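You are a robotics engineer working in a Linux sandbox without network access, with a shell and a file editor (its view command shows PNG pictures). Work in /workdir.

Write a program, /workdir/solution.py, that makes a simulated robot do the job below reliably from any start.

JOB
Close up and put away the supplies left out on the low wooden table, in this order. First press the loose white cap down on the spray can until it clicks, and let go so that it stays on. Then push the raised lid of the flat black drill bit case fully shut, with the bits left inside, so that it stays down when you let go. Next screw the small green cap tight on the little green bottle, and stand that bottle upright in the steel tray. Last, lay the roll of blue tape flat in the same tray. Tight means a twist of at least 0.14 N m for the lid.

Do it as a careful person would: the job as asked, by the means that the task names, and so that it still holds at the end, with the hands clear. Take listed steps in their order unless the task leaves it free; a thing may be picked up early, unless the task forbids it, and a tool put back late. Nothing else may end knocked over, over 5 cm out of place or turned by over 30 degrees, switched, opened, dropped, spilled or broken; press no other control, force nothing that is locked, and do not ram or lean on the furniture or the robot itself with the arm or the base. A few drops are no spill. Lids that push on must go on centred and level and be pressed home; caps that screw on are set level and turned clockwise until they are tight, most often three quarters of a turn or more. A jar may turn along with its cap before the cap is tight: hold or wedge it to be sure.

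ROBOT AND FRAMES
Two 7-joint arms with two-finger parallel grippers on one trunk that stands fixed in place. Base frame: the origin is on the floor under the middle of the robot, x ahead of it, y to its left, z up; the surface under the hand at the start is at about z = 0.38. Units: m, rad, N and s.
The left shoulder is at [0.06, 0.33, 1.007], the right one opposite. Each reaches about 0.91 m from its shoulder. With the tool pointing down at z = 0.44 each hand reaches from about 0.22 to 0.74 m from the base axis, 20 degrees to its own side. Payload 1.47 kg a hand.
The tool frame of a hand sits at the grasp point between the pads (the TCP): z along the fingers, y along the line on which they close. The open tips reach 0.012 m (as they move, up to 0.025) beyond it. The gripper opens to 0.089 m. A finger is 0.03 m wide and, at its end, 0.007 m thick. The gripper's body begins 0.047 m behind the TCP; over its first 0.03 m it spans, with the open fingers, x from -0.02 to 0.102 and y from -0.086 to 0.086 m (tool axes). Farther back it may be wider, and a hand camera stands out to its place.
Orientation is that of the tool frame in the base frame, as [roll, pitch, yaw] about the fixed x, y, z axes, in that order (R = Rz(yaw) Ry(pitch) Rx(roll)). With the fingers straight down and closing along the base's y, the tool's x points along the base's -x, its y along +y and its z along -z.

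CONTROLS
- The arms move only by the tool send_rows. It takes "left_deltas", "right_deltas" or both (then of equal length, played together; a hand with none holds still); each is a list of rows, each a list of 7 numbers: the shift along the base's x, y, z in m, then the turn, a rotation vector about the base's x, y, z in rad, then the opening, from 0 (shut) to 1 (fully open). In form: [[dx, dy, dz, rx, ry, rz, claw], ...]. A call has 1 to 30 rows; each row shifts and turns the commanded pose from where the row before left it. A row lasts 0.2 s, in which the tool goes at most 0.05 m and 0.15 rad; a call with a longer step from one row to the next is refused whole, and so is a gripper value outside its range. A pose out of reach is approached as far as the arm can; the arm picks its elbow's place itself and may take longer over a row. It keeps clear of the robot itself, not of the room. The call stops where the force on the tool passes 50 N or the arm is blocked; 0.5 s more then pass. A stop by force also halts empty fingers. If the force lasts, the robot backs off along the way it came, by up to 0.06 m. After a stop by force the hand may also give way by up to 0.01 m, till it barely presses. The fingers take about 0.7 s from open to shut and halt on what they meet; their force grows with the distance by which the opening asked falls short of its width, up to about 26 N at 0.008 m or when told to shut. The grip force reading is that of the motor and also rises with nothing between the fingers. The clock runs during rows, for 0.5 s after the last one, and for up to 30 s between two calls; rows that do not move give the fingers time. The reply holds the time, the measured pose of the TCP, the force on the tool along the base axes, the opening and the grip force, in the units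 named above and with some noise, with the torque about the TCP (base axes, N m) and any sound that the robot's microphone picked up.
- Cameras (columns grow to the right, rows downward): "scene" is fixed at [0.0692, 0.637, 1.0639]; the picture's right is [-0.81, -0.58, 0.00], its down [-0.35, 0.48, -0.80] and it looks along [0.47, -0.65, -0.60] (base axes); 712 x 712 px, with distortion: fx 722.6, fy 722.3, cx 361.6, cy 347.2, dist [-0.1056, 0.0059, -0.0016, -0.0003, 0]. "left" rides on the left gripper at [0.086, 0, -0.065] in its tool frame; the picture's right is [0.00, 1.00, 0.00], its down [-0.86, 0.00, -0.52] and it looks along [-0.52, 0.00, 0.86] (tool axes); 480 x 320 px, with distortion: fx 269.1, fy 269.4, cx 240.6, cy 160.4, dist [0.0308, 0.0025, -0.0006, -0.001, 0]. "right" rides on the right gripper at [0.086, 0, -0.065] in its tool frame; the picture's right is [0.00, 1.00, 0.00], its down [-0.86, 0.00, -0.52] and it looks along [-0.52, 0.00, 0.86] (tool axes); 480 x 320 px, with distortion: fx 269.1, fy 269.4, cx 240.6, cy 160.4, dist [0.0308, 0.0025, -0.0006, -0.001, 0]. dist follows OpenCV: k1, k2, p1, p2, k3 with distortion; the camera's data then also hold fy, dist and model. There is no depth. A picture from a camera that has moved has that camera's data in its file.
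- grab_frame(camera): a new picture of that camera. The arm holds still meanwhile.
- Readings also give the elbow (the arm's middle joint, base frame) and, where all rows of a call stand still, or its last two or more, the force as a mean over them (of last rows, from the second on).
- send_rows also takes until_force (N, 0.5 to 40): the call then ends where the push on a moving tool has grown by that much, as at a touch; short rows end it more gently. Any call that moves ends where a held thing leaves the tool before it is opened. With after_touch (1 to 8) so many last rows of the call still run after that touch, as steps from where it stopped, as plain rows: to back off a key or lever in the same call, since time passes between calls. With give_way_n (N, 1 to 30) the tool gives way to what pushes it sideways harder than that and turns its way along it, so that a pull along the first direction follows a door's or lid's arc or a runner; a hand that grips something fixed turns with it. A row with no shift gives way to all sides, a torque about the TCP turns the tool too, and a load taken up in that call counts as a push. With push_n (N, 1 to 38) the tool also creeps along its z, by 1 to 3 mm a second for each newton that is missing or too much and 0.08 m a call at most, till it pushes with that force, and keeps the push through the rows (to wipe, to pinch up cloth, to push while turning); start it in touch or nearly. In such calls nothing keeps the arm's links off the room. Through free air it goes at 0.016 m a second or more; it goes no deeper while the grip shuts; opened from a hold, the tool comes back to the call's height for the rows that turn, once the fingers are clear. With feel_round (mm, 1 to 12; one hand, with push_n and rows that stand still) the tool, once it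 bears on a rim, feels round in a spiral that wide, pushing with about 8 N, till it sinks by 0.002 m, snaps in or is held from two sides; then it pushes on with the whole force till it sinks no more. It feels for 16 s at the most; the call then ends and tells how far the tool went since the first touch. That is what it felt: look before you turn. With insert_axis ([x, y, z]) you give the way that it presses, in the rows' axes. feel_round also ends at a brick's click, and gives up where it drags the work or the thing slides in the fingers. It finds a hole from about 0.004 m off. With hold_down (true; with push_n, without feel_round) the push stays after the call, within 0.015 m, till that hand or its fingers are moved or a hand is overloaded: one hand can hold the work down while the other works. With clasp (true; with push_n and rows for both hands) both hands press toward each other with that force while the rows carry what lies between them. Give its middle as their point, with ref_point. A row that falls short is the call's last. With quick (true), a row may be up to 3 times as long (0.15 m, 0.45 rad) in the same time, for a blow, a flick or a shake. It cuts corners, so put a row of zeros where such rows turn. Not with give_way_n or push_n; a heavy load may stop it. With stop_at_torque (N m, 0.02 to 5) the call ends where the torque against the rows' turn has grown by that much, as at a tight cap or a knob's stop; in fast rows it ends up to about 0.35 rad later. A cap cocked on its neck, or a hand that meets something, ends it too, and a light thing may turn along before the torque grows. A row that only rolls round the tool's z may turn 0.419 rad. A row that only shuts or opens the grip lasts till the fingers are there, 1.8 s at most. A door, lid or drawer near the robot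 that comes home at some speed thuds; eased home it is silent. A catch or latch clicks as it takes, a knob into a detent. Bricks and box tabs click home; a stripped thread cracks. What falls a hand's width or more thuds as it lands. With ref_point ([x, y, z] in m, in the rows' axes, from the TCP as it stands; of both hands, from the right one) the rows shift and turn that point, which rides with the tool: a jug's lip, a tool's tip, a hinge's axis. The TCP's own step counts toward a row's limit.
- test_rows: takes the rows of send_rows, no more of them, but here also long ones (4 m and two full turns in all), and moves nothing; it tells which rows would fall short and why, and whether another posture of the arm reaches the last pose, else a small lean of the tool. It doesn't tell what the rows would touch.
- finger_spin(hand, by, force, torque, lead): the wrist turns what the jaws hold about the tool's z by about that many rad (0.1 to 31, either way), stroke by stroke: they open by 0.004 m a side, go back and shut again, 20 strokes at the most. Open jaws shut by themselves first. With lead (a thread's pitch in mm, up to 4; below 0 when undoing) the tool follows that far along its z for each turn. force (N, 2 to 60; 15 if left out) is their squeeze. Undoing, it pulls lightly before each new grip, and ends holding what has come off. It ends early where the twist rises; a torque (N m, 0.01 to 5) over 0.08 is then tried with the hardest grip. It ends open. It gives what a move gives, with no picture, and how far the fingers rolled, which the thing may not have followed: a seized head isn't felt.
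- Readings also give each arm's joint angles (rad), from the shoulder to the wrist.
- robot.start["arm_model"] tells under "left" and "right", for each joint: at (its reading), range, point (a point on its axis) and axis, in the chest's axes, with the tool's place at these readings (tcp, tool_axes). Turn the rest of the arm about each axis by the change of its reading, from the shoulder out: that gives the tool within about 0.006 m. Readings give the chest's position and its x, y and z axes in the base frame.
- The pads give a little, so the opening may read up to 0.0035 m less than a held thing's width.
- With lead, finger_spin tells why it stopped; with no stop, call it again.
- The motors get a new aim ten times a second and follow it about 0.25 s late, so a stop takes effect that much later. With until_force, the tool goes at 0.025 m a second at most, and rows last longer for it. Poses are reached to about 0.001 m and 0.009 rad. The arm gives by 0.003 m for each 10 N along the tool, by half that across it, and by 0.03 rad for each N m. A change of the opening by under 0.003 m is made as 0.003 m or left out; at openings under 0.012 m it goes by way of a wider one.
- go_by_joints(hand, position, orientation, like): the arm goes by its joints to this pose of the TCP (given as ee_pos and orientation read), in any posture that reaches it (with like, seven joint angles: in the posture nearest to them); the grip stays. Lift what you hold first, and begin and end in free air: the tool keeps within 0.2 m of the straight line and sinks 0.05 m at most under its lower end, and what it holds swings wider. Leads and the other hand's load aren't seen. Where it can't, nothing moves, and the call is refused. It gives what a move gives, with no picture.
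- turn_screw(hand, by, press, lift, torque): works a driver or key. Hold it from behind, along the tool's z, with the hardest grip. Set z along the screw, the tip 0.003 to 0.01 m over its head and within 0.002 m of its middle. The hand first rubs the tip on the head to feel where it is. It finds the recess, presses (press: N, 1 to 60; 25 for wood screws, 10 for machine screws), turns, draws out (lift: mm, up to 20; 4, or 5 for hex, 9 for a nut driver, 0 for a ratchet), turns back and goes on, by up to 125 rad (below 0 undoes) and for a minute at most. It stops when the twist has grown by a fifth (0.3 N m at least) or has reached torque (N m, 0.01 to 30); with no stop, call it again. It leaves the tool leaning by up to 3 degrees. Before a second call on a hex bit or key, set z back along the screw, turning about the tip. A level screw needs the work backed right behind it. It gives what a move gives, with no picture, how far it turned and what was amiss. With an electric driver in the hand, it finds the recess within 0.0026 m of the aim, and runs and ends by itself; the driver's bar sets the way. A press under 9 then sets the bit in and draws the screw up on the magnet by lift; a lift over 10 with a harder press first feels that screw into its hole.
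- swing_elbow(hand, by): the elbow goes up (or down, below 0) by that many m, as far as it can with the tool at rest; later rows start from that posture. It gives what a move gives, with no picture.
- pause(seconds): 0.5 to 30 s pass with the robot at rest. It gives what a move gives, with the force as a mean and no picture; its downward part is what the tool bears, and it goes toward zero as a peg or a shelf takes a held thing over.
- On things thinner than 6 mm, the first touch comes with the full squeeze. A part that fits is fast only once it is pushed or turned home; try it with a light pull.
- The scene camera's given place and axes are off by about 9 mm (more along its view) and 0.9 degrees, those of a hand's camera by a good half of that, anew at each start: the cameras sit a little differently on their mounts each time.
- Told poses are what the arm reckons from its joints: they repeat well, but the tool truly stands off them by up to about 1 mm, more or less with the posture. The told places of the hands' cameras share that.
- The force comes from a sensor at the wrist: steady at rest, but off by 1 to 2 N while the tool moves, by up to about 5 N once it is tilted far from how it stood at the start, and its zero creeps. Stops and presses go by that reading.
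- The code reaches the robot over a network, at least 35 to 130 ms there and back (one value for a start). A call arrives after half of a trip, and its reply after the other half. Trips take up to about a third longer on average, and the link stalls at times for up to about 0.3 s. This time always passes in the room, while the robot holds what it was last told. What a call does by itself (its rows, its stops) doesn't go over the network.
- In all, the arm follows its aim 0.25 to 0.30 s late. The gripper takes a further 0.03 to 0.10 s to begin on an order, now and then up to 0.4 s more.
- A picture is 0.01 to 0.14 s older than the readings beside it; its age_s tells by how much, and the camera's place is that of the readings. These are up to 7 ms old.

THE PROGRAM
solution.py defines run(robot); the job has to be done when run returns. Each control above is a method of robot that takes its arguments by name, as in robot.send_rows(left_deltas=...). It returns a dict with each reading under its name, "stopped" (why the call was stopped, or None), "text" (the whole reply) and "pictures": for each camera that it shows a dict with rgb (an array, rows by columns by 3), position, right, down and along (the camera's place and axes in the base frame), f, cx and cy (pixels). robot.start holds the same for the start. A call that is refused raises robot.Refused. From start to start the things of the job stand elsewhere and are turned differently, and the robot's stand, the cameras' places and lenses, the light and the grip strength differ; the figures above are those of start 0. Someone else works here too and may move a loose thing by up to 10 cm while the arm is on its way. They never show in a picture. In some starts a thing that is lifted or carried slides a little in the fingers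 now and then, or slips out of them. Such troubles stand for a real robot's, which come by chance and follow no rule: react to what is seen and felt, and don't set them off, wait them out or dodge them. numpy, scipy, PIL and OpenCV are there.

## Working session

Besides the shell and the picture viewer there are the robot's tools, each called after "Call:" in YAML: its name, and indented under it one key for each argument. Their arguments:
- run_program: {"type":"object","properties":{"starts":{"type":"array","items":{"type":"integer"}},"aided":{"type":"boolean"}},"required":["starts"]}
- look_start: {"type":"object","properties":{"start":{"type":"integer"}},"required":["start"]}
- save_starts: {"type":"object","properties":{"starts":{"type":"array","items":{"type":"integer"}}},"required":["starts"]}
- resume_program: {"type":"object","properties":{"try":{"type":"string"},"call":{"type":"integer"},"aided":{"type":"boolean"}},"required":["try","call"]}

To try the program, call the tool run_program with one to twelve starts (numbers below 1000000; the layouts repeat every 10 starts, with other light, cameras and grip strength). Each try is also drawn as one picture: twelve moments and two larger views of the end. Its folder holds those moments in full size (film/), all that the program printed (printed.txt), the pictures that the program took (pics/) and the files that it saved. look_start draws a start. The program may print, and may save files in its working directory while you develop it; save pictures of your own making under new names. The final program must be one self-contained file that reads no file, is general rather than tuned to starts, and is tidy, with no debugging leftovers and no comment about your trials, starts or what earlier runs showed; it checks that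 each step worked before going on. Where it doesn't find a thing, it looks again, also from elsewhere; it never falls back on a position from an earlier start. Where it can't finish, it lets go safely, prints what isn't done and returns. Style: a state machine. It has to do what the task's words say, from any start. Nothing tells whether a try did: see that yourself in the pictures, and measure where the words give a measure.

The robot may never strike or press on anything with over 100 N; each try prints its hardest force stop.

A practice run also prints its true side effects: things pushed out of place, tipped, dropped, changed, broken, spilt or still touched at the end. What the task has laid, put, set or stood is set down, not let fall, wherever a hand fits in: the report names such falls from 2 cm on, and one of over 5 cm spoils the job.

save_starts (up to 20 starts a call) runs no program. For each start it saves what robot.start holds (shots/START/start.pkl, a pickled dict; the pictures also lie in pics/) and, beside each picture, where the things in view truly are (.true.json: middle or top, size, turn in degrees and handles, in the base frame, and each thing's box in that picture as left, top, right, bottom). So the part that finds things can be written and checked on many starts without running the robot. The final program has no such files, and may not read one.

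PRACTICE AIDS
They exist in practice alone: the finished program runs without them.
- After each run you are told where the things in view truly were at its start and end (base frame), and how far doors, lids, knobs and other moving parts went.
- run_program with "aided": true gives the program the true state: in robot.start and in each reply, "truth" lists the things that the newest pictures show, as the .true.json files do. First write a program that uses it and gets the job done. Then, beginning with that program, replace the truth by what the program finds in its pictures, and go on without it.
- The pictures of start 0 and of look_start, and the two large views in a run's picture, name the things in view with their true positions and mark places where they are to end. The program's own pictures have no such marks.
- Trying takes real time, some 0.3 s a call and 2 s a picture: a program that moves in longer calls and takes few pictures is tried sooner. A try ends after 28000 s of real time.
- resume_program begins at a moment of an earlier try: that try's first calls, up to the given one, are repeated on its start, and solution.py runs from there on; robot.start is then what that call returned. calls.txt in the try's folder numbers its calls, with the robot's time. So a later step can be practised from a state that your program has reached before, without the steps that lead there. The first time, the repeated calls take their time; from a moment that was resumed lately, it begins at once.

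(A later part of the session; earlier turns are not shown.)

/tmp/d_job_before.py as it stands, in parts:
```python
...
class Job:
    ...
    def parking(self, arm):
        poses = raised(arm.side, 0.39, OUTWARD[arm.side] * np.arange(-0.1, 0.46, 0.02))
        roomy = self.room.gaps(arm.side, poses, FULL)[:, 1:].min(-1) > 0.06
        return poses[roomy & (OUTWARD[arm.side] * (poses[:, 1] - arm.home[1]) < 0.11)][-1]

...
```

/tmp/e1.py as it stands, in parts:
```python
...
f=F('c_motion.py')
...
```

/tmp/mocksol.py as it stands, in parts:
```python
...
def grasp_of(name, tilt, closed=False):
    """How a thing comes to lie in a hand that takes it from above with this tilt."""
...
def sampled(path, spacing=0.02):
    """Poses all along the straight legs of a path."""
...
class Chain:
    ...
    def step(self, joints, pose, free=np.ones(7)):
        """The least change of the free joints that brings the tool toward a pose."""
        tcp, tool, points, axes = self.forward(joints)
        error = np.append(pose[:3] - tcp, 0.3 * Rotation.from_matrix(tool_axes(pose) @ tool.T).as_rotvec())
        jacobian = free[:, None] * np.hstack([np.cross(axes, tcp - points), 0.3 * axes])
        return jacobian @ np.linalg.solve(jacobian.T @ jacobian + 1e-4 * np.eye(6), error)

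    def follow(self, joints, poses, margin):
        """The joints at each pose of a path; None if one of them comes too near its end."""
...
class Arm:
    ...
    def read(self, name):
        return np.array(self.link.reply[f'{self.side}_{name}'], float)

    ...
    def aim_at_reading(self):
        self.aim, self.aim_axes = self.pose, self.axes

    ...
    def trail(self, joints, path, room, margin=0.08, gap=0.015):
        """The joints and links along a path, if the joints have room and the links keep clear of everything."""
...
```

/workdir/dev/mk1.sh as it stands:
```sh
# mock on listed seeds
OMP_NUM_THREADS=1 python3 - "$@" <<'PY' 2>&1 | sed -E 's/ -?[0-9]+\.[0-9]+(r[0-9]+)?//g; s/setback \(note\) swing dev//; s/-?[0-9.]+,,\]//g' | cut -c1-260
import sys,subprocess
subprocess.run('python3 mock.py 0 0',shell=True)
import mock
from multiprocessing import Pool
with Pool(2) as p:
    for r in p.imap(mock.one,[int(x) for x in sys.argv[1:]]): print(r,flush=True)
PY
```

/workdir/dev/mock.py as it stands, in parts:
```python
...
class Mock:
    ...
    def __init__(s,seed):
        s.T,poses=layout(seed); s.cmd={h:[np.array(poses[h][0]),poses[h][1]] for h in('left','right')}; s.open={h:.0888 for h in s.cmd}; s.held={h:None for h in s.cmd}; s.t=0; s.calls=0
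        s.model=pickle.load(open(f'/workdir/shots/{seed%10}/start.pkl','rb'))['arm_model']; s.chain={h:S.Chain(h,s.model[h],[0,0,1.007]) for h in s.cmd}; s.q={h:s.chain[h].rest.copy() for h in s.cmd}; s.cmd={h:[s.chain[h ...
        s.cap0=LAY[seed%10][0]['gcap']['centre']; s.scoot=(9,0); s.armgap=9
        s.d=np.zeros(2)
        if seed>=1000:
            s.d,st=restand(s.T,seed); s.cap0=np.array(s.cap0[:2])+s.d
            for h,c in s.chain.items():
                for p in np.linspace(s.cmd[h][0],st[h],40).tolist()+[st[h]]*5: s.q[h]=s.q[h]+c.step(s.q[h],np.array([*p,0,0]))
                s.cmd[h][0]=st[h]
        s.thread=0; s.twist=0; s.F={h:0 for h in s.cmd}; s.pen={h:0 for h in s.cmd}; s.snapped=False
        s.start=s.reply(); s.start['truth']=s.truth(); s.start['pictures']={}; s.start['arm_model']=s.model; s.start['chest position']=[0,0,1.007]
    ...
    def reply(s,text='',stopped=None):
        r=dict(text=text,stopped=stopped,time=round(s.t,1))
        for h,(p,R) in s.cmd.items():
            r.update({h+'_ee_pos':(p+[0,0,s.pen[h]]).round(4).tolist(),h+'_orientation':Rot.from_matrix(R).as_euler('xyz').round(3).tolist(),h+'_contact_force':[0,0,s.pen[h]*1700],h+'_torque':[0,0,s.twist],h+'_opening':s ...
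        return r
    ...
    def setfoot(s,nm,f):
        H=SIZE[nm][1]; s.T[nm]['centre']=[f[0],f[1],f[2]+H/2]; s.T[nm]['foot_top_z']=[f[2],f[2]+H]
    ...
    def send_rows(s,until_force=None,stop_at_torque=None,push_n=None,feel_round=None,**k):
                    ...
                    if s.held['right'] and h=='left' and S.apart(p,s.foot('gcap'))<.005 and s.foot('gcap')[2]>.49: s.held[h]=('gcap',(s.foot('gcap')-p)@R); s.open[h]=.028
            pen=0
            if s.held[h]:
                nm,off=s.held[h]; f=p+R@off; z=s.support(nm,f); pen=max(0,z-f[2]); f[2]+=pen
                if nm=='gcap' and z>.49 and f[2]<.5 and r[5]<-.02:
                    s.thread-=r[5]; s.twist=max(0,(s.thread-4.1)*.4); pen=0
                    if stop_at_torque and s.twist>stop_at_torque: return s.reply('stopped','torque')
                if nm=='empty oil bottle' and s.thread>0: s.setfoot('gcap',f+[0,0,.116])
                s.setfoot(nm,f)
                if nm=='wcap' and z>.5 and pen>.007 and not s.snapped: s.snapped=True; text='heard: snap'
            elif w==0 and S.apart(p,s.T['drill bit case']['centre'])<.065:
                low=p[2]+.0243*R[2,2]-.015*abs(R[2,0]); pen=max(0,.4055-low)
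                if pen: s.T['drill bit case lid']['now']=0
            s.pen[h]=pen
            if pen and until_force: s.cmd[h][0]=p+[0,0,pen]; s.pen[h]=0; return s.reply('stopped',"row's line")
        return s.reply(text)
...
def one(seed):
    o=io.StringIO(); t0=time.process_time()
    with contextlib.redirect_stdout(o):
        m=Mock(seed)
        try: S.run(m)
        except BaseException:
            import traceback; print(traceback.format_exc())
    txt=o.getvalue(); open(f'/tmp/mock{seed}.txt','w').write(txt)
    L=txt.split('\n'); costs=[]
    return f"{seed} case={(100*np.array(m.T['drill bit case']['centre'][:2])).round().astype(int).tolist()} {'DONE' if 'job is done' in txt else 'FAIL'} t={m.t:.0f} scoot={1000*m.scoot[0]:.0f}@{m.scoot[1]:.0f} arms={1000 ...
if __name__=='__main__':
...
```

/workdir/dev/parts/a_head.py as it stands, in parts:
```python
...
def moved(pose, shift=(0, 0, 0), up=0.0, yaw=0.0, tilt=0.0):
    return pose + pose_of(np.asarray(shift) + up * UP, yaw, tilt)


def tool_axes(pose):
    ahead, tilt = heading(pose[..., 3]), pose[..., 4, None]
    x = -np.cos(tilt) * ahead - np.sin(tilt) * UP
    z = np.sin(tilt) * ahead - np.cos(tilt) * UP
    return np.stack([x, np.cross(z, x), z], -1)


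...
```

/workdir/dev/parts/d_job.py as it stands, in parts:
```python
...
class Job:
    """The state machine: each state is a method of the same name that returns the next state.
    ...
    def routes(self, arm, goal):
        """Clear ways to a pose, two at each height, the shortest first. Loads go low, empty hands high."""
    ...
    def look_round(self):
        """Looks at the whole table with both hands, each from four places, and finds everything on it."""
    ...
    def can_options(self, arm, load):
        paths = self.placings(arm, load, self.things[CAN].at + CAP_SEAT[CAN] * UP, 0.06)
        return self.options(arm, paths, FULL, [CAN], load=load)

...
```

```bash
cd /workdir/dev; head -c 1500 ../runs/049_start300/calls.txt; echo; grep -n "go_by_joints\|grab_frame" ../runs/049_start300/calls.txt | sed -n 15,26p | cut -c1-200; for r in 041_start110 042_start120 048_start180; do echo == $r; grep -A26 "^fetch white cap" ../runs/$r/log.txt | grep -E "try|^    r |fit" | cut -c1-170 | tail -7;  grep -A8 "^fit white cap" ../runs/$r/log.txt | grep -E "try|^    r " | cut -c1-170; done
```

```text
1 0.1 s grab_frame
2 0.3 s grab_frame
3 2.5 s send_rows
4 4.2 s go_by_joints
5 5.1 s send_rows
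6 5.2 s grab_frame
7 6.3 s send_rows
8 7.5 s go_by_joints
9 8.6 s send_rows
10 8.7 s grab_frame
11 9.0 s test_rows
12 11.1 s send_rows
13 11.2 s test_rows
14 13.3 s send_rows
15 13.4 s grab_frame
16 13.7 s test_rows
17 17.1 s send_rows
18 17.3 s grab_frame
19 17.6 s test_rows
20 21.7 s send_rows
21 21.9 s grab_frame
22 22.1 s test_rows
23 27.6 s send_rows
24 28.5 s send_rows
25 29.7 s go_by_joints
26 30.6 s send_rows
27 30.8 s test_rows
28 32.0 s send_rows
29 32.2 s test_rows
30 33.5 s send_rows
31 33.6 s grab_frame
32 33.9 s test_rows
33 37.0 s send_rows
34 37.1 s grab_frame
35 37.4 s test_rows
36 41.6 s send_rows
37 41.8 s grab_frame
38 42.0 s test_rows
39 47.5 s send_rows
40 48.8 s send_rows
41 50.0 s go_by_joints
42 50.9 s send_rows
43 51.1 s test_rows
44 52.3 s send_rows
45 82.5 s test_rows
46 87.4 s send_rows
47 88.9 s send_rows
48 89.1 s grab_frame
49 91.5 s send_rows
50 91.6 s grab_frame
51 94.1 s send_rows
52 94.2 s grab_frame
53 95.3 s send_rows
54 97.1 s send_rows
55 97.3 s grab_frame
56 98.6 s send_rows
57 98.8 s grab_frame
58 123.5 s test_rows
59 128.3 s send_rows
60 129.6 s send_rows
61 131.3 s send_rows
62 132.6 s go_by_joints
63 133.5 s send_rows
64 133.7 s test_rows
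65 135.8 s send_rows
66 136.0 s test_rows
67 138.2 s send_rows
68 139.9 s send_rows
69 140.7 s send_rows
70 141.6 s send_rows
71 141.8 s test_rows
72 143.2 s send_rows
73 144.7 s send_rows
74 146.0 s sen
48:48 89.1 s grab_frame
50:50 91.6 s grab_frame
52:52 94.2 s grab_frame
55:55 97.3 s grab_frame
57:57 98.8 s grab_frame
62:62 132.6 s go_by_joints
75:75 147.2 s go_by_joints
77:77 148.2 s grab_frame
79:79 150.8 s go_by_joints
81:81 151.8 s grab_frame
86:86 155.5 s grab_frame
89:89 159.4 s grab_frame
== 041_start110
    r 92.7 [0.2798, -0.1722, 0.4175] yaw -2.69 tilt 0.30 F [-0.1, -0.2, 0.2] Tz 0.0 o 0.0889 q [0.5, 1.3, 0.0, 2.1, -0.4, 0.0, 0.5]
    r 93.7 [0.2811, -0.1718, 0.4177] yaw -2.69 tilt 0.30 F [0.1, 0.0, 0.1] Tz 0.0 o 0.0889 q [0.5, 1.3, 0.0, 2.1, -0.4, 0.0, 0.5]
    r 95.5 [0.2814, -0.1717, 0.4184] yaw -2.69 tilt 0.30 F [1.0, -0.1, 2.9] Tz 0.0 o 0.0588 q [0.5, 1.3, 0.0, 2.1, -0.4, 0.0, 0.5]
    r 96.7 [0.2803, -0.1718, 0.4427] yaw -2.69 tilt 0.30 F [0.4, 0.0, -0.3] Tz -0.01 o 0.0588 q [0.5, 1.3, 0.0, 2.2, -0.4, 0.0, 0.5]
fit white cap
    try right cost 0.66 [ 0.3811 -0.3962  0.5663 -1.05    0.3   ]
    r 101.2 [0.2805, -0.171, 0.682] yaw -2.69 tilt 0.30 F [0.5, 0.2, -0.4] Tz -0.01 o 0.0588 q [0.1, 0.4, 0.4, 2.7, -0.3, 0.5, 0.3]
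    try right cost 0.66 [ 0.3811 -0.3962  0.5663 -1.05    0.3   ]
    r 101.2 [0.2805, -0.171, 0.682] yaw -2.69 tilt 0.30 F [0.5, 0.2, -0.4] Tz -0.01 o 0.0588 q [0.1, 0.4, 0.4, 2.7, -0.3, 0.5, 0.3]
    r 104.9 [0.3824, -0.397, 0.6824] yaw -1.05 tilt 0.30 F [0.2, -0.2, 0.2] Tz -0.02 o 0.0588 q [-0.1, 0.4, -0.1, 2.6, -1.8, 0.2, -0.6]
    r 106.1 [0.3828, -0.3967, 0.6255] yaw -1.05 tilt 0.30 F [0.2, 0.0, 0.1] Tz -0.03 o 0.0588 q [-0.2, 0.6, -0.0, 2.5, -2.1, 0.2, -0.2]
    r 107.4 [0.3838, -0.3947, 0.6046] yaw -1.05 tilt 0.30 F [0.3, 0.3, -0.1] Tz -0.01 o 0.0637 q [-0.2, 0.7, 0.0, 2.4, -2.2, 0.3, -0.2]
== 042_start120
    r 89.6 [0.2794, -0.1714, 0.4174] yaw -2.55 tilt 0.15 F [0.0, -0.4, 0.0] Tz -0.01 o 0.0889 q [0.7, 1.4, -0.1, 2.2, -0.5, -0.3, 0.5]
    r 91.6 [0.2799, -0.1718, 0.4181] yaw -2.55 tilt 0.15 F [-0.5, -0.5, 3.2] Tz -0.02 o 0.0577 q [0.7, 1.4, -0.1, 2.2, -0.5, -0.3, 0.5]
    r 92.9 [0.2789, -0.1722, 0.4416] yaw -2.55 tilt 0.15 F [-0.5, -0.2, -0.4] Tz 0.0 o 0.0577 q [0.7, 1.3, -0.1, 2.2, -0.5, -0.3, 0.5]
fit white cap
    try right cost 0.53 [ 0.3822 -0.3981  0.5652 -1.05    0.15  ]
    try right cost 0.59 [ 0.3828 -0.398   0.5652 -0.6     0.15  ]
    try right cost 0.69 [ 0.3832 -0.3976  0.5652 -0.15    0.15  ]
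    try right cost 0.53 [ 0.3822 -0.3981  0.5652 -1.05    0.15  ]
    try right cost 0.59 [ 0.3828 -0.398   0.5652 -0.6     0.15  ]
    try right cost 0.69 [ 0.3832 -0.3976  0.5652 -0.15    0.15  ]
    try right cost 0.80 [ 0.3816 -0.3979  0.5652 -1.5     0.15  ]
    try right cost 1.24 [ 0.381  -0.3966  0.5652 -2.7     0.15  ]
    r 107.5 [0.279, -0.1726, 0.6222] yaw -2.55 tilt 0.15 F [-0.3, -0.1, -0.5] Tz 0.0 o 0.0577 q [0.5, 0.6, 0.0, 2.7, -0.6, 0.1, 0.5]
    r 110.1 [0.3804, -0.3979, 0.6238] yaw -2.70 tilt 0.15 F [-0.3, -0.1, -0.5] Tz -0.01 o 0.0577 q [-0.3, 0.6, 0.0, 2.5, -0.7, 0.2, -0.1]
== 048_start180
    r 90.0 [0.2804, -0.1712, 0.417] yaw -2.55 tilt 0.15 F [-0.1, 0.2, -0.2] Tz 0.0 o 0.0888 q [0.6, 1.4, -0.1, 2.2, -0.4, -0.3, 0.4]
    r 91.0 [0.2803, -0.1712, 0.417] yaw -2.55 tilt 0.15 F [-0.2, 0.3, 0.0] Tz 0.01 o 0.0888 q [0.6, 1.4, -0.1, 2.2, -0.4, -0.3, 0.4]
    r 92.8 [0.2804, -0.1711, 0.4174] yaw -2.55 tilt 0.15 F [-0.1, 0.2, 0.8] Tz 0.01 o 0.0576 q [0.6, 1.4, -0.1, 2.2, -0.4, -0.3, 0.4]
    r 94.2 [0.2802, -0.1711, 0.4421] yaw -2.55 tilt 0.15 F [-0.1, 0.2, -0.2] Tz 0.0 o 0.0576 q [0.6, 1.3, -0.1, 2.2, -0.4, -0.2, 0.4]
fit white cap
    try right cost 0.54 [ 0.382  -0.3996  0.5607 -1.05    0.15  ]
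    try right cost 0.60 [ 0.383  -0.3994  0.5607 -0.6     0.15  ]
    try right cost 0.54 [ 0.382  -0.3996  0.5607 -1.05    0.15  ]
    try right cost 0.60 [ 0.383  -0.3994  0.5607 -0.6     0.15  ]
    try right cost 0.71 [ 0.3839 -0.3988  0.5607 -0.15    0.15  ]
    try right cost 0.82 [ 0.381  -0.3993  0.5607 -1.5     0.15  ]
    try right cost 1.21 [ 0.3798 -0.397   0.5607 -2.7     0.15  ]
    r 108.7 [0.2796, -0.1712, 0.6223] yaw -2.55 tilt 0.15 F [-0.1, 0.4, -0.4] Tz 0.01 o 0.0576 q [0.5, 0.6, 0.0, 2.7, -0.5, 0.0, 0.4]
    r 112.1 [0.3803, -0.3957, 0.6217] yaw -2.70 tilt 0.15 F [-0.2, 0.1, 0.3] Tz 0.0 o 0.0576 q [-0.2, 0.6, -0.0, 2.5, -0.6, 0.2, -0.1]
    r 113.0 [0.3807, -0.396, 0.6196] yaw -2.70 tilt 0.15 F [-0.1, 0.2, -0.2] Tz 0.0 o 0.0576 q [-0.2, 0.6, -0.0, 2.5, -0.6, 0.2, -0.1]
```

```bash
cd /workdir/dev; sh mk1.sh 0 2>&1 | tail -1; cat > t27.py <<'E'
import mock, numpy as np, io, contextlib, pickle
S=mock.S
m=mock.Mock(0); j=S.Job(m)
with contextlib.redirect_stdout(io.StringIO()):
    j.look_round()
a=j.right
print('park',j.room.parking['right'],'home',a.home)
pose=np.array([0.2784,-0.1721,0.4428,-2.7,0.3])
for q0 in ([0.5,1.3,0.0,2.2,-0.5,0.0,0.5],[0.5,1.3,0.0,2.2,-0.5,0.05,0.5]):
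    q=np.array(q0)
    for _ in range(20): q=q+a.chain.step(q,pose)
    print(q.round(2))
    m.q['right']=q; m.cmd['right']=[pose[:3],S.tool_axes(pose)]; j.link.reply=m.reply(); a.aim=pose; a.aim_at_reading()
    a.load=S.grasp_of(S.WHITE_CAP,0.3); j.things.pop(S.WHITE_CAP,None)
    opts=j.can_options(a,a.load)
    for c,_,path in opts[:12:2]:
        ways=list(j.routes(a,path[0]))
        out=[]
        for way in ways:
            whole=[*way,*path[1:]]
            back=[S.moved(whole[-1],up=max(0,S.TRAVEL-whole[-1][2])),j.room.parking['right']]
            t1=a.chain.follow(q,S.sampled([a.aim,*whole],.01),.08)
            t2=a.chain.follow(q,S.sampled([a.aim,*whole,*back],.01),.08)
            t3,_=a.trail(q,[a.aim,*whole,*back],j.room)
            out.append((None if t1 is None else t1[-1].round(1).tolist(),None if t2 is None else t2[-1,4].round(2),t3 is not None))
        print('%.2f'%c,path[-1].round(2),len(ways),out[:3])
E
OMP_NUM_THREADS=1 python3 t27.py
```

```text
0 case=[51, 1] DONE t=307 scoot=102@123 arms=46 calls=187 cpu=15  
park [ 0.39   -0.31    0.78   -0.4895  0.    ] home [ 0.42   -0.21    0.76   -0.2282 -0.2   ]
[ 0.46  1.25  0.02  2.17 -0.48  0.02  0.51]
0.67 [ 0.38 -0.4   0.57 -1.05  0.3 ] 10 [([-0.1, 0.8, -0.1, 2.3, -2.4, 0.2, 0.2], np.float64(-2.51), False), ([-0.0, 0.9, -0.1, 2.3, -2.4, 0.2, 0.2], np.float64(-2.59), False), ([-0.2, 0.8, -0.0, 2.3, -2.3, 0.3, 0.0], np.float64(0.06), False)]
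0.69 [ 0.38 -0.4   0.57 -0.75  0.3 ] 10 [([-0.1, 0.8, -0.1, 2.3, -2.7, 0.3, 0.1], np.float64(-2.7), False), ([-0.1, 0.8, -0.1, 2.3, -2.7, 0.2, 0.2], np.float64(-2.76), False), ([-0.2, 0.8, 0.0, 2.3, -2.6, 0.3, -0.1], np.float64(-2.48), False)]
0.76 [ 0.38 -0.4   0.57 -0.6   0.3 ] 10 [([-0.1, 0.8, -0.1, 2.3, -2.8, 0.3, 0.1], np.float64(-2.78), False), ([-0.1, 0.8, -0.1, 2.3, -2.8, 0.3, 0.2], np.float64(-2.84), False), ([-0.3, 0.8, 0.0, 2.3, -2.7, 0.3, -0.1], np.float64(-2.59), False)]
0.84 [ 0.38 -0.4   0.57 -0.45  0.3 ] 10 [([-0.1, 0.8, -0.0, 2.3, -2.9, 0.3, 0.1], np.float64(-2.85), False), (None, None, False), ([-0.3, 0.8, 0.1, 2.3, -2.8, 0.3, -0.1], np.float64(-2.68), False)]
0.91 [ 0.38 -0.4   0.57 -1.5   0.3 ] 10 [([0.1, 0.9, -0.3, 2.3, -1.9, 0.1, 0.2], np.float64(0.07), False), ([0.1, 0.9, -0.3, 2.3, -1.9, 0.1, 0.2], np.float64(0.06), False), ([-0.0, 0.8, -0.2, 2.3, -1.8, 0.2, 0.1], np.float64(0.08), False)]
1.11 [ 0.38 -0.4   0.57 -1.65  0.3 ] 10 [([0.2, 0.9, -0.4, 2.3, -1.6, 0.0, 0.0], np.float64(0.07), False), ([0.2, 0.9, -0.4, 2.3, -1.5, -0.0, 0.0], np.float64(0.07), False), ([0.1, 0.9, -0.2, 2.3, -1.6, 0.1, 0.0], np.float64(0.09), False)]
[ 0.46  1.25  0.02  2.17 -0.48  0.02  0.51]
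0.67 [ 0.38 -0.4   0.57 -1.05  0.3 ] 10 [([-0.1, 0.8, -0.1, 2.3, -2.4, 0.2, 0.2], np.float64(-2.51), False), ([-0.0, 0.9, -0.1, 2.3, -2.4, 0.2, 0.2], np.float64(-2.58), False), ([-0.2, 0.8, -0.0, 2.3, -2.3, 0.3, 0.0], np.float64(0.06), False)]
0.69 [ 0.38 -0.4   0.57 -0.75  0.3 ] 10 [([-0.1, 0.8, -0.1, 2.3, -2.7, 0.3, 0.1], np.float64(-2.7), False), ([-0.1, 0.8, -0.1, 2.3, -2.7, 0.2, 0.2], np.float64(-2.76), False), ([-0.2, 0.8, 0.0, 2.3, -2.6, 0.3, -0.1], np.float64(-2.48), False)]
0.76 [ 0.38 -0.4   0.57 -0.6   0.3 ] 10 [([-0.1, 0.8, -0.1, 2.3, -2.8, 0.3, 0.1], np.float64(-2.78), False), ([-0.1, 0.8, -0.1, 2.3, -2.8, 0.3, 0.2], np.float64(-2.83), False), ([-0.3, 0.8, 0.0, 2.3, -2.7, 0.3, -0.1], np.float64(-2.59), False)]
0.84 [ 0.38 -0.4   0.57 -0.45  0.3 ] 10 [([-0.1, 0.8, -0.0, 2.3, -2.9, 0.3, 0.1], np.float64(-2.85), False), (None, None, False), ([-0.3, 0.8, 0.1, 2.3, -2.8, 0.3, -0.1], np.float64(-2.68), False)]
0.91 [ 0.38 -0.4   0.57 -1.5   0.3 ] 10 [([0.1, 0.9, -0.3, 2.3, -1.9, 0.1, 0.2], np.float64(0.07), False), ([0.1, 0.9, -0.3, 2.3, -1.9, 0.1, 0.2], np.float64(0.06), False), ([-0.0, 0.8, -0.2, 2.3, -1.8, 0.2, 0.1], np.float64(0.08), False)]
1.11 [ 0.38 -0.4   0.57 -1.65  0.3 ] 10 [([0.2, 0.9, -0.4, 2.3, -1.6, 0.0, 0.0], np.float64(0.07), False), ([0.2, 0.9, -0.4, 2.3, -1.6, -0.0, 0.0], np.float64(0.07), False), ([0.1, 0.9, -0.2, 2.3, -1.6, 0.1, 0.0], np.float64(0.09), False)]
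```

```bash
cd /workdir/dev; rm -rf /tmp/parts_049; cp -r parts /tmp/parts_049; cp -r parts parts_049
python3 - <<'E'
s=open('mock.py').read()
s=s.replace("s.thread=0; s.twist=0;","s.high={}; s.thread=0; s.twist=0;")
s=s.replace("                s.setfoot(nm,f)\n","                if f[2]>.43: s.high[nm[:4]]=s.high.get(nm[:4],0)+np.linalg.norm(r[:3])\n                s.setfoot(nm,f)\n")
s=s.replace("calls={m.calls} cpu","high={ {k:int(100*v) for k,v in m.high.items()} } tries={txt.count('    try ')} calls={m.calls} cpu")
open('mock.py','w').write(s)
E
(OMP_NUM_THREADS=1 timeout 560 python3 mock.py 0 50 > /tmp/base_0_50.out 2>&1); cut -c1-230 /tmp/base_0_50.out
```

```text
0 case=[51, 1] DONE t=307 scoot=102@123 arms=46 high={'wcap': 60, 'gcap': 123, 'empt': 25, 'insu': 16} tries=23 calls=187 cpu=15  
1 case=[51, 1] DONE t=307 scoot=119@122 arms=38 high={'wcap': 47, 'gcap': 108, 'empt': 29, 'insu': 15} tries=23 calls=185 cpu=14  
2 case=[56, 6] DONE t=300 scoot=127@124 arms=42 high={'wcap': 38, 'empt': 56, 'gcap': 125, 'insu': 23} tries=23 calls=180 cpu=13  
3 case=[51, 11] DONE t=320 scoot=149@129 arms=68 high={'wcap': 42, 'empt': 50, 'gcap': 108, 'insu': 51} tries=26 calls=189 cpu=16  
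4 case=[51, 6] DONE t=319 scoot=124@139 arms=42 high={'wcap': 52, 'empt': 46, 'gcap': 118, 'insu': 36} tries=23 calls=190 cpu=15  
5 case=[51, 6] DONE t=322 scoot=150@136 arms=42 high={'wcap': 56, 'empt': 54, 'gcap': 123, 'insu': 13} tries=23 calls=186 cpu=15  
6 case=[51, 1] DONE t=305 scoot=97@180 arms=55 high={'wcap': 45, 'gcap': 104, 'empt': 30, 'insu': 25} tries=23 calls=184 cpu=14  
7 case=[51, 11] DONE t=316 scoot=144@130 arms=47 high={'wcap': 44, 'empt': 43, 'gcap': 115, 'insu': 12} tries=23 calls=191 cpu=13  
8 case=[51, -19] DONE t=303 scoot=60@182 arms=36 high={'wcap': 56, 'gcap': 105, 'empt': 19, 'insu': 16} tries=23 calls=188 cpu=11  
9 case=[51, 1] DONE t=300 scoot=105@154 arms=38 high={'wcap': 47, 'gcap': 104, 'empt': 29, 'insu': 19} tries=23 calls=180 cpu=14  
10 case=[51, 1] DONE t=318 scoot=102@134 arms=49 high={'wcap': 85, 'empt': 62, 'gcap': 122, 'insu': 16} tries=27 calls=192 cpu=25  setback (note) unwind spray can
11 case=[51, 1] DONE t=306 scoot=119@122 arms=38 high={'wcap': 40, 'gcap': 108, 'empt': 29, 'insu': 15} tries=23 calls=185 cpu=13  
12 case=[56, 6] DONE t=303 scoot=143@124 arms=42 high={'wcap': 38, 'empt': 56, 'gcap': 127, 'insu': 23} tries=23 calls=184 cpu=13  
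13 case=[51, 11] DONE t=308 scoot=148@122 arms=59 high={'wcap': 42, 'gcap': 114, 'empt': 31, 'insu': 64} tries=26 calls=189 cpu=15  
14 case=[51, 6] DONE t=312 scoot=110@166 arms=33 high={'wcap': 47, 'gcap': 104, 'empt': 21, 'insu': 33} tries=23 calls=190 cpu=23  setback (note) by joints | setback (note) joints dev 0.199 sink 0.007
15 case=[51, 6] DONE t=310 scoot=110@155 arms=34 high={'wcap': 56, 'gcap': 104, 'empt': 26, 'insu': 17} tries=23 calls=181 cpu=14  
16 case=[51, 1] DONE t=308 scoot=95@187 arms=56 high={'wcap': 45, 'gcap': 103, 'empt': 29, 'insu': 25} tries=23 calls=186 cpu=14  
17 case=[51, 11] DONE t=318 scoot=144@130 arms=46 high={'wcap': 44, 'empt': 42, 'gcap': 115, 'insu': 19} tries=23 calls=192 cpu=12  
18 case=[51, -19] DONE t=300 scoot=60@180 arms=35 high={'wcap': 56, 'gcap': 105, 'empt': 24, 'insu': 21} tries=23 calls=188 cpu=9  
19 case=[51, 1] DONE t=300 scoot=137@151 arms=38 high={'wcap': 47, 'gcap': 109, 'empt': 33, 'insu': 19} tries=23 calls=180 cpu=14  
20 case=[51, 1] DONE t=289 scoot=96@106 arms=36 high={'wcap': 40, 'gcap': 112, 'empt': 23, 'insu': 15} tries=21 calls=171 cpu=11  
21 case=[51, 1] DONE t=305 scoot=86@156 arms=44 high={'wcap': 45, 'gcap': 106, 'empt': 23, 'insu': 24} tries=23 calls=189 cpu=13  
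22 case=[56, 6] DONE t=302 scoot=127@121 arms=61 high={'wcap': 40, 'empt': 41, 'gcap': 113, 'insu': 18} tries=23 calls=187 cpu=12  
23 case=[51, 11] DONE t=304 scoot=148@124 arms=45 high={'wcap': 40, 'gcap': 117, 'empt': 17, 'insu': 44} tries=25 calls=182 cpu=15  
24 case=[51, 6] DONE t=311 scoot=93@164 arms=59 high={'wcap': 46, 'gcap': 105, 'empt': 20, 'insu': 28} tries=23 calls=190 cpu=14  
25 case=[51, 6] DONE t=310 scoot=124@130 arms=54 high={'wcap': 71, 'empt': 39, 'gcap': 117, 'insu': 53} tries=28 calls=185 cpu=23  setback (note) unwind spray can
26 case=[51, 1] DONE t=301 scoot=119@124 arms=43 high={'wcap': 37, 'empt': 45, 'gcap': 108, 'insu': 20} tries=23 calls=188 cpu=12  
27 case=[51, 11] DONE t=349 scoot=142@128 arms=68 high={'wcap': 48, 'empt': 41, 'gcap': 107, 'insu': 48} tries=25 calls=207 cpu=19  setback (note) unwind tape | setback (note) relay tape
28 case=[51, -19] DONE t=301 scoot=52@180 arms=48 high={'wcap': 50, 'gcap': 105, 'empt': 34, 'insu': 29} tries=23 calls=184 cpu=9  
29 case=[51, 1] DONE t=309 scoot=120@126 arms=48 high={'wcap': 40, 'gcap': 118, 'empt': 22, 'insu': 11} tries=23 calls=188 cpu=13  
30 case=[51, 1] DONE t=307 scoot=102@126 arms=42 high={'wcap': 45, 'gcap': 124, 'empt': 25, 'insu': 16} tries=23 calls=182 cpu=14  
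31 case=[51, 1] DONE t=309 scoot=119@122 arms=38 high={'wcap': 47, 'gcap': 108, 'empt': 29, 'insu': 20} tries=23 calls=185 cpu=14  
32 case=[56, 6] DONE t=295 scoot=127@122 arms=57 high={'wcap': 38, 'empt': 42, 'gcap': 110, 'insu': 38} tries=23 calls=178 cpu=13  
33 case=[51, 11] DONE t=315 scoot=149@124 arms=68 high={'wcap': 35, 'empt': 50, 'gcap': 108, 'insu': 51} tries=23 calls=189 cpu=13  
34 case=[51, 6] DONE t=309 scoot=127@127 arms=51 high={'wcap': 49, 'gcap': 119, 'empt': 20, 'insu': 36} tries=23 calls=186 cpu=13  
35 case=[51, 6] DONE t=322 scoot=149@135 arms=42 high={'wcap': 56, 'empt': 59, 'gcap': 123, 'insu': 13} tries=23 calls=185 cpu=15  
36 case=[51, 1] DONE t=307 scoot=97@180 arms=55 high={'wcap': 45, 'gcap': 104, 'empt': 30, 'insu': 25} tries=23 calls=188 cpu=13  
37 case=[51, 11] DONE t=314 scoot=144@129 arms=41 high={'wcap': 44, 'gcap': 117, 'empt': 12, 'insu': 12} tries=23 calls=189 cpu=12  
38 case=[51, -19] DONE t=303 scoot=60@182 arms=36 high={'wcap': 56, 'gcap': 105, 'empt': 19, 'insu': 16} tries=23 calls=188 cpu=10  
39 case=[51, 1] DONE t=301 scoot=105@155 arms=38 high={'wcap': 47, 'gcap': 104, 'empt': 29, 'insu': 19} tries=23 calls=180 cpu=14  
40 case=[51, 1] DONE t=313 scoot=84@166 arms=65 high={'wcap': 52, 'gcap': 106, 'empt': 26, 'insu': 30} tries=23 calls=184 cpu=13  
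41 case=[51, 1] DONE t=303 scoot=83@155 arms=44 high={'wcap': 41, 'gcap': 106, 'empt': 26, 'insu': 13} tries=23 calls=182 cpu=12  
42 case=[56, 6] DONE t=297 scoot=121@153 arms=37 high={'wcap': 43, 'empt': 41, 'gcap': 107, 'insu': 17} tries=23 calls=183 cpu=13  
43 case=[51, 11] DONE t=309 scoot=142@156 arms=69 high={'wcap': 47, 'empt': 47, 'gcap': 107, 'insu': 32} tries=23 calls=192 cpu=13  
44 case=[51, 6] DONE t=310 scoot=101@156 arms=58 high={'wcap': 38, 'gcap': 105, 'empt': 26, 'insu': 13} tries=23 calls=184 cpu=13  
45 case=[51, 6] DONE t=308 scoot=78@158 arms=59 high={'wcap': 43, 'gcap': 105, 'empt': 22, 'insu': 30} tries=24 calls=186 cpu=16  
46 case=[51, 1] DONE t=314 scoot=97@164 arms=65 high={'wcap': 78, 'gcap': 104, 'empt': 28, 'insu': 25} tries=32 calls=197 cpu=35  setback (note) unwind spray can
47 case=[51, 11] DONE t=314 scoot=139@163 arms=47 high={'wcap': 39, 'empt': 54, 'gcap': 108, 'insu': 21} tries=24 calls=193 cpu=13  
48 case=[51, -19] DONE t=302 scoot=60@181 arms=35 high={'wcap': 40, 'gcap': 105, 'empt': 25, 'insu': 16} tries=23 calls=188 cpu=9  
49 case=[51, 1] DONE t=304 scoot=121@125 arms=53 high={'wcap': 38, 'empt': 43, 'gcap': 108, 'insu': 30} tries=23 calls=189 cpu=11  
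```

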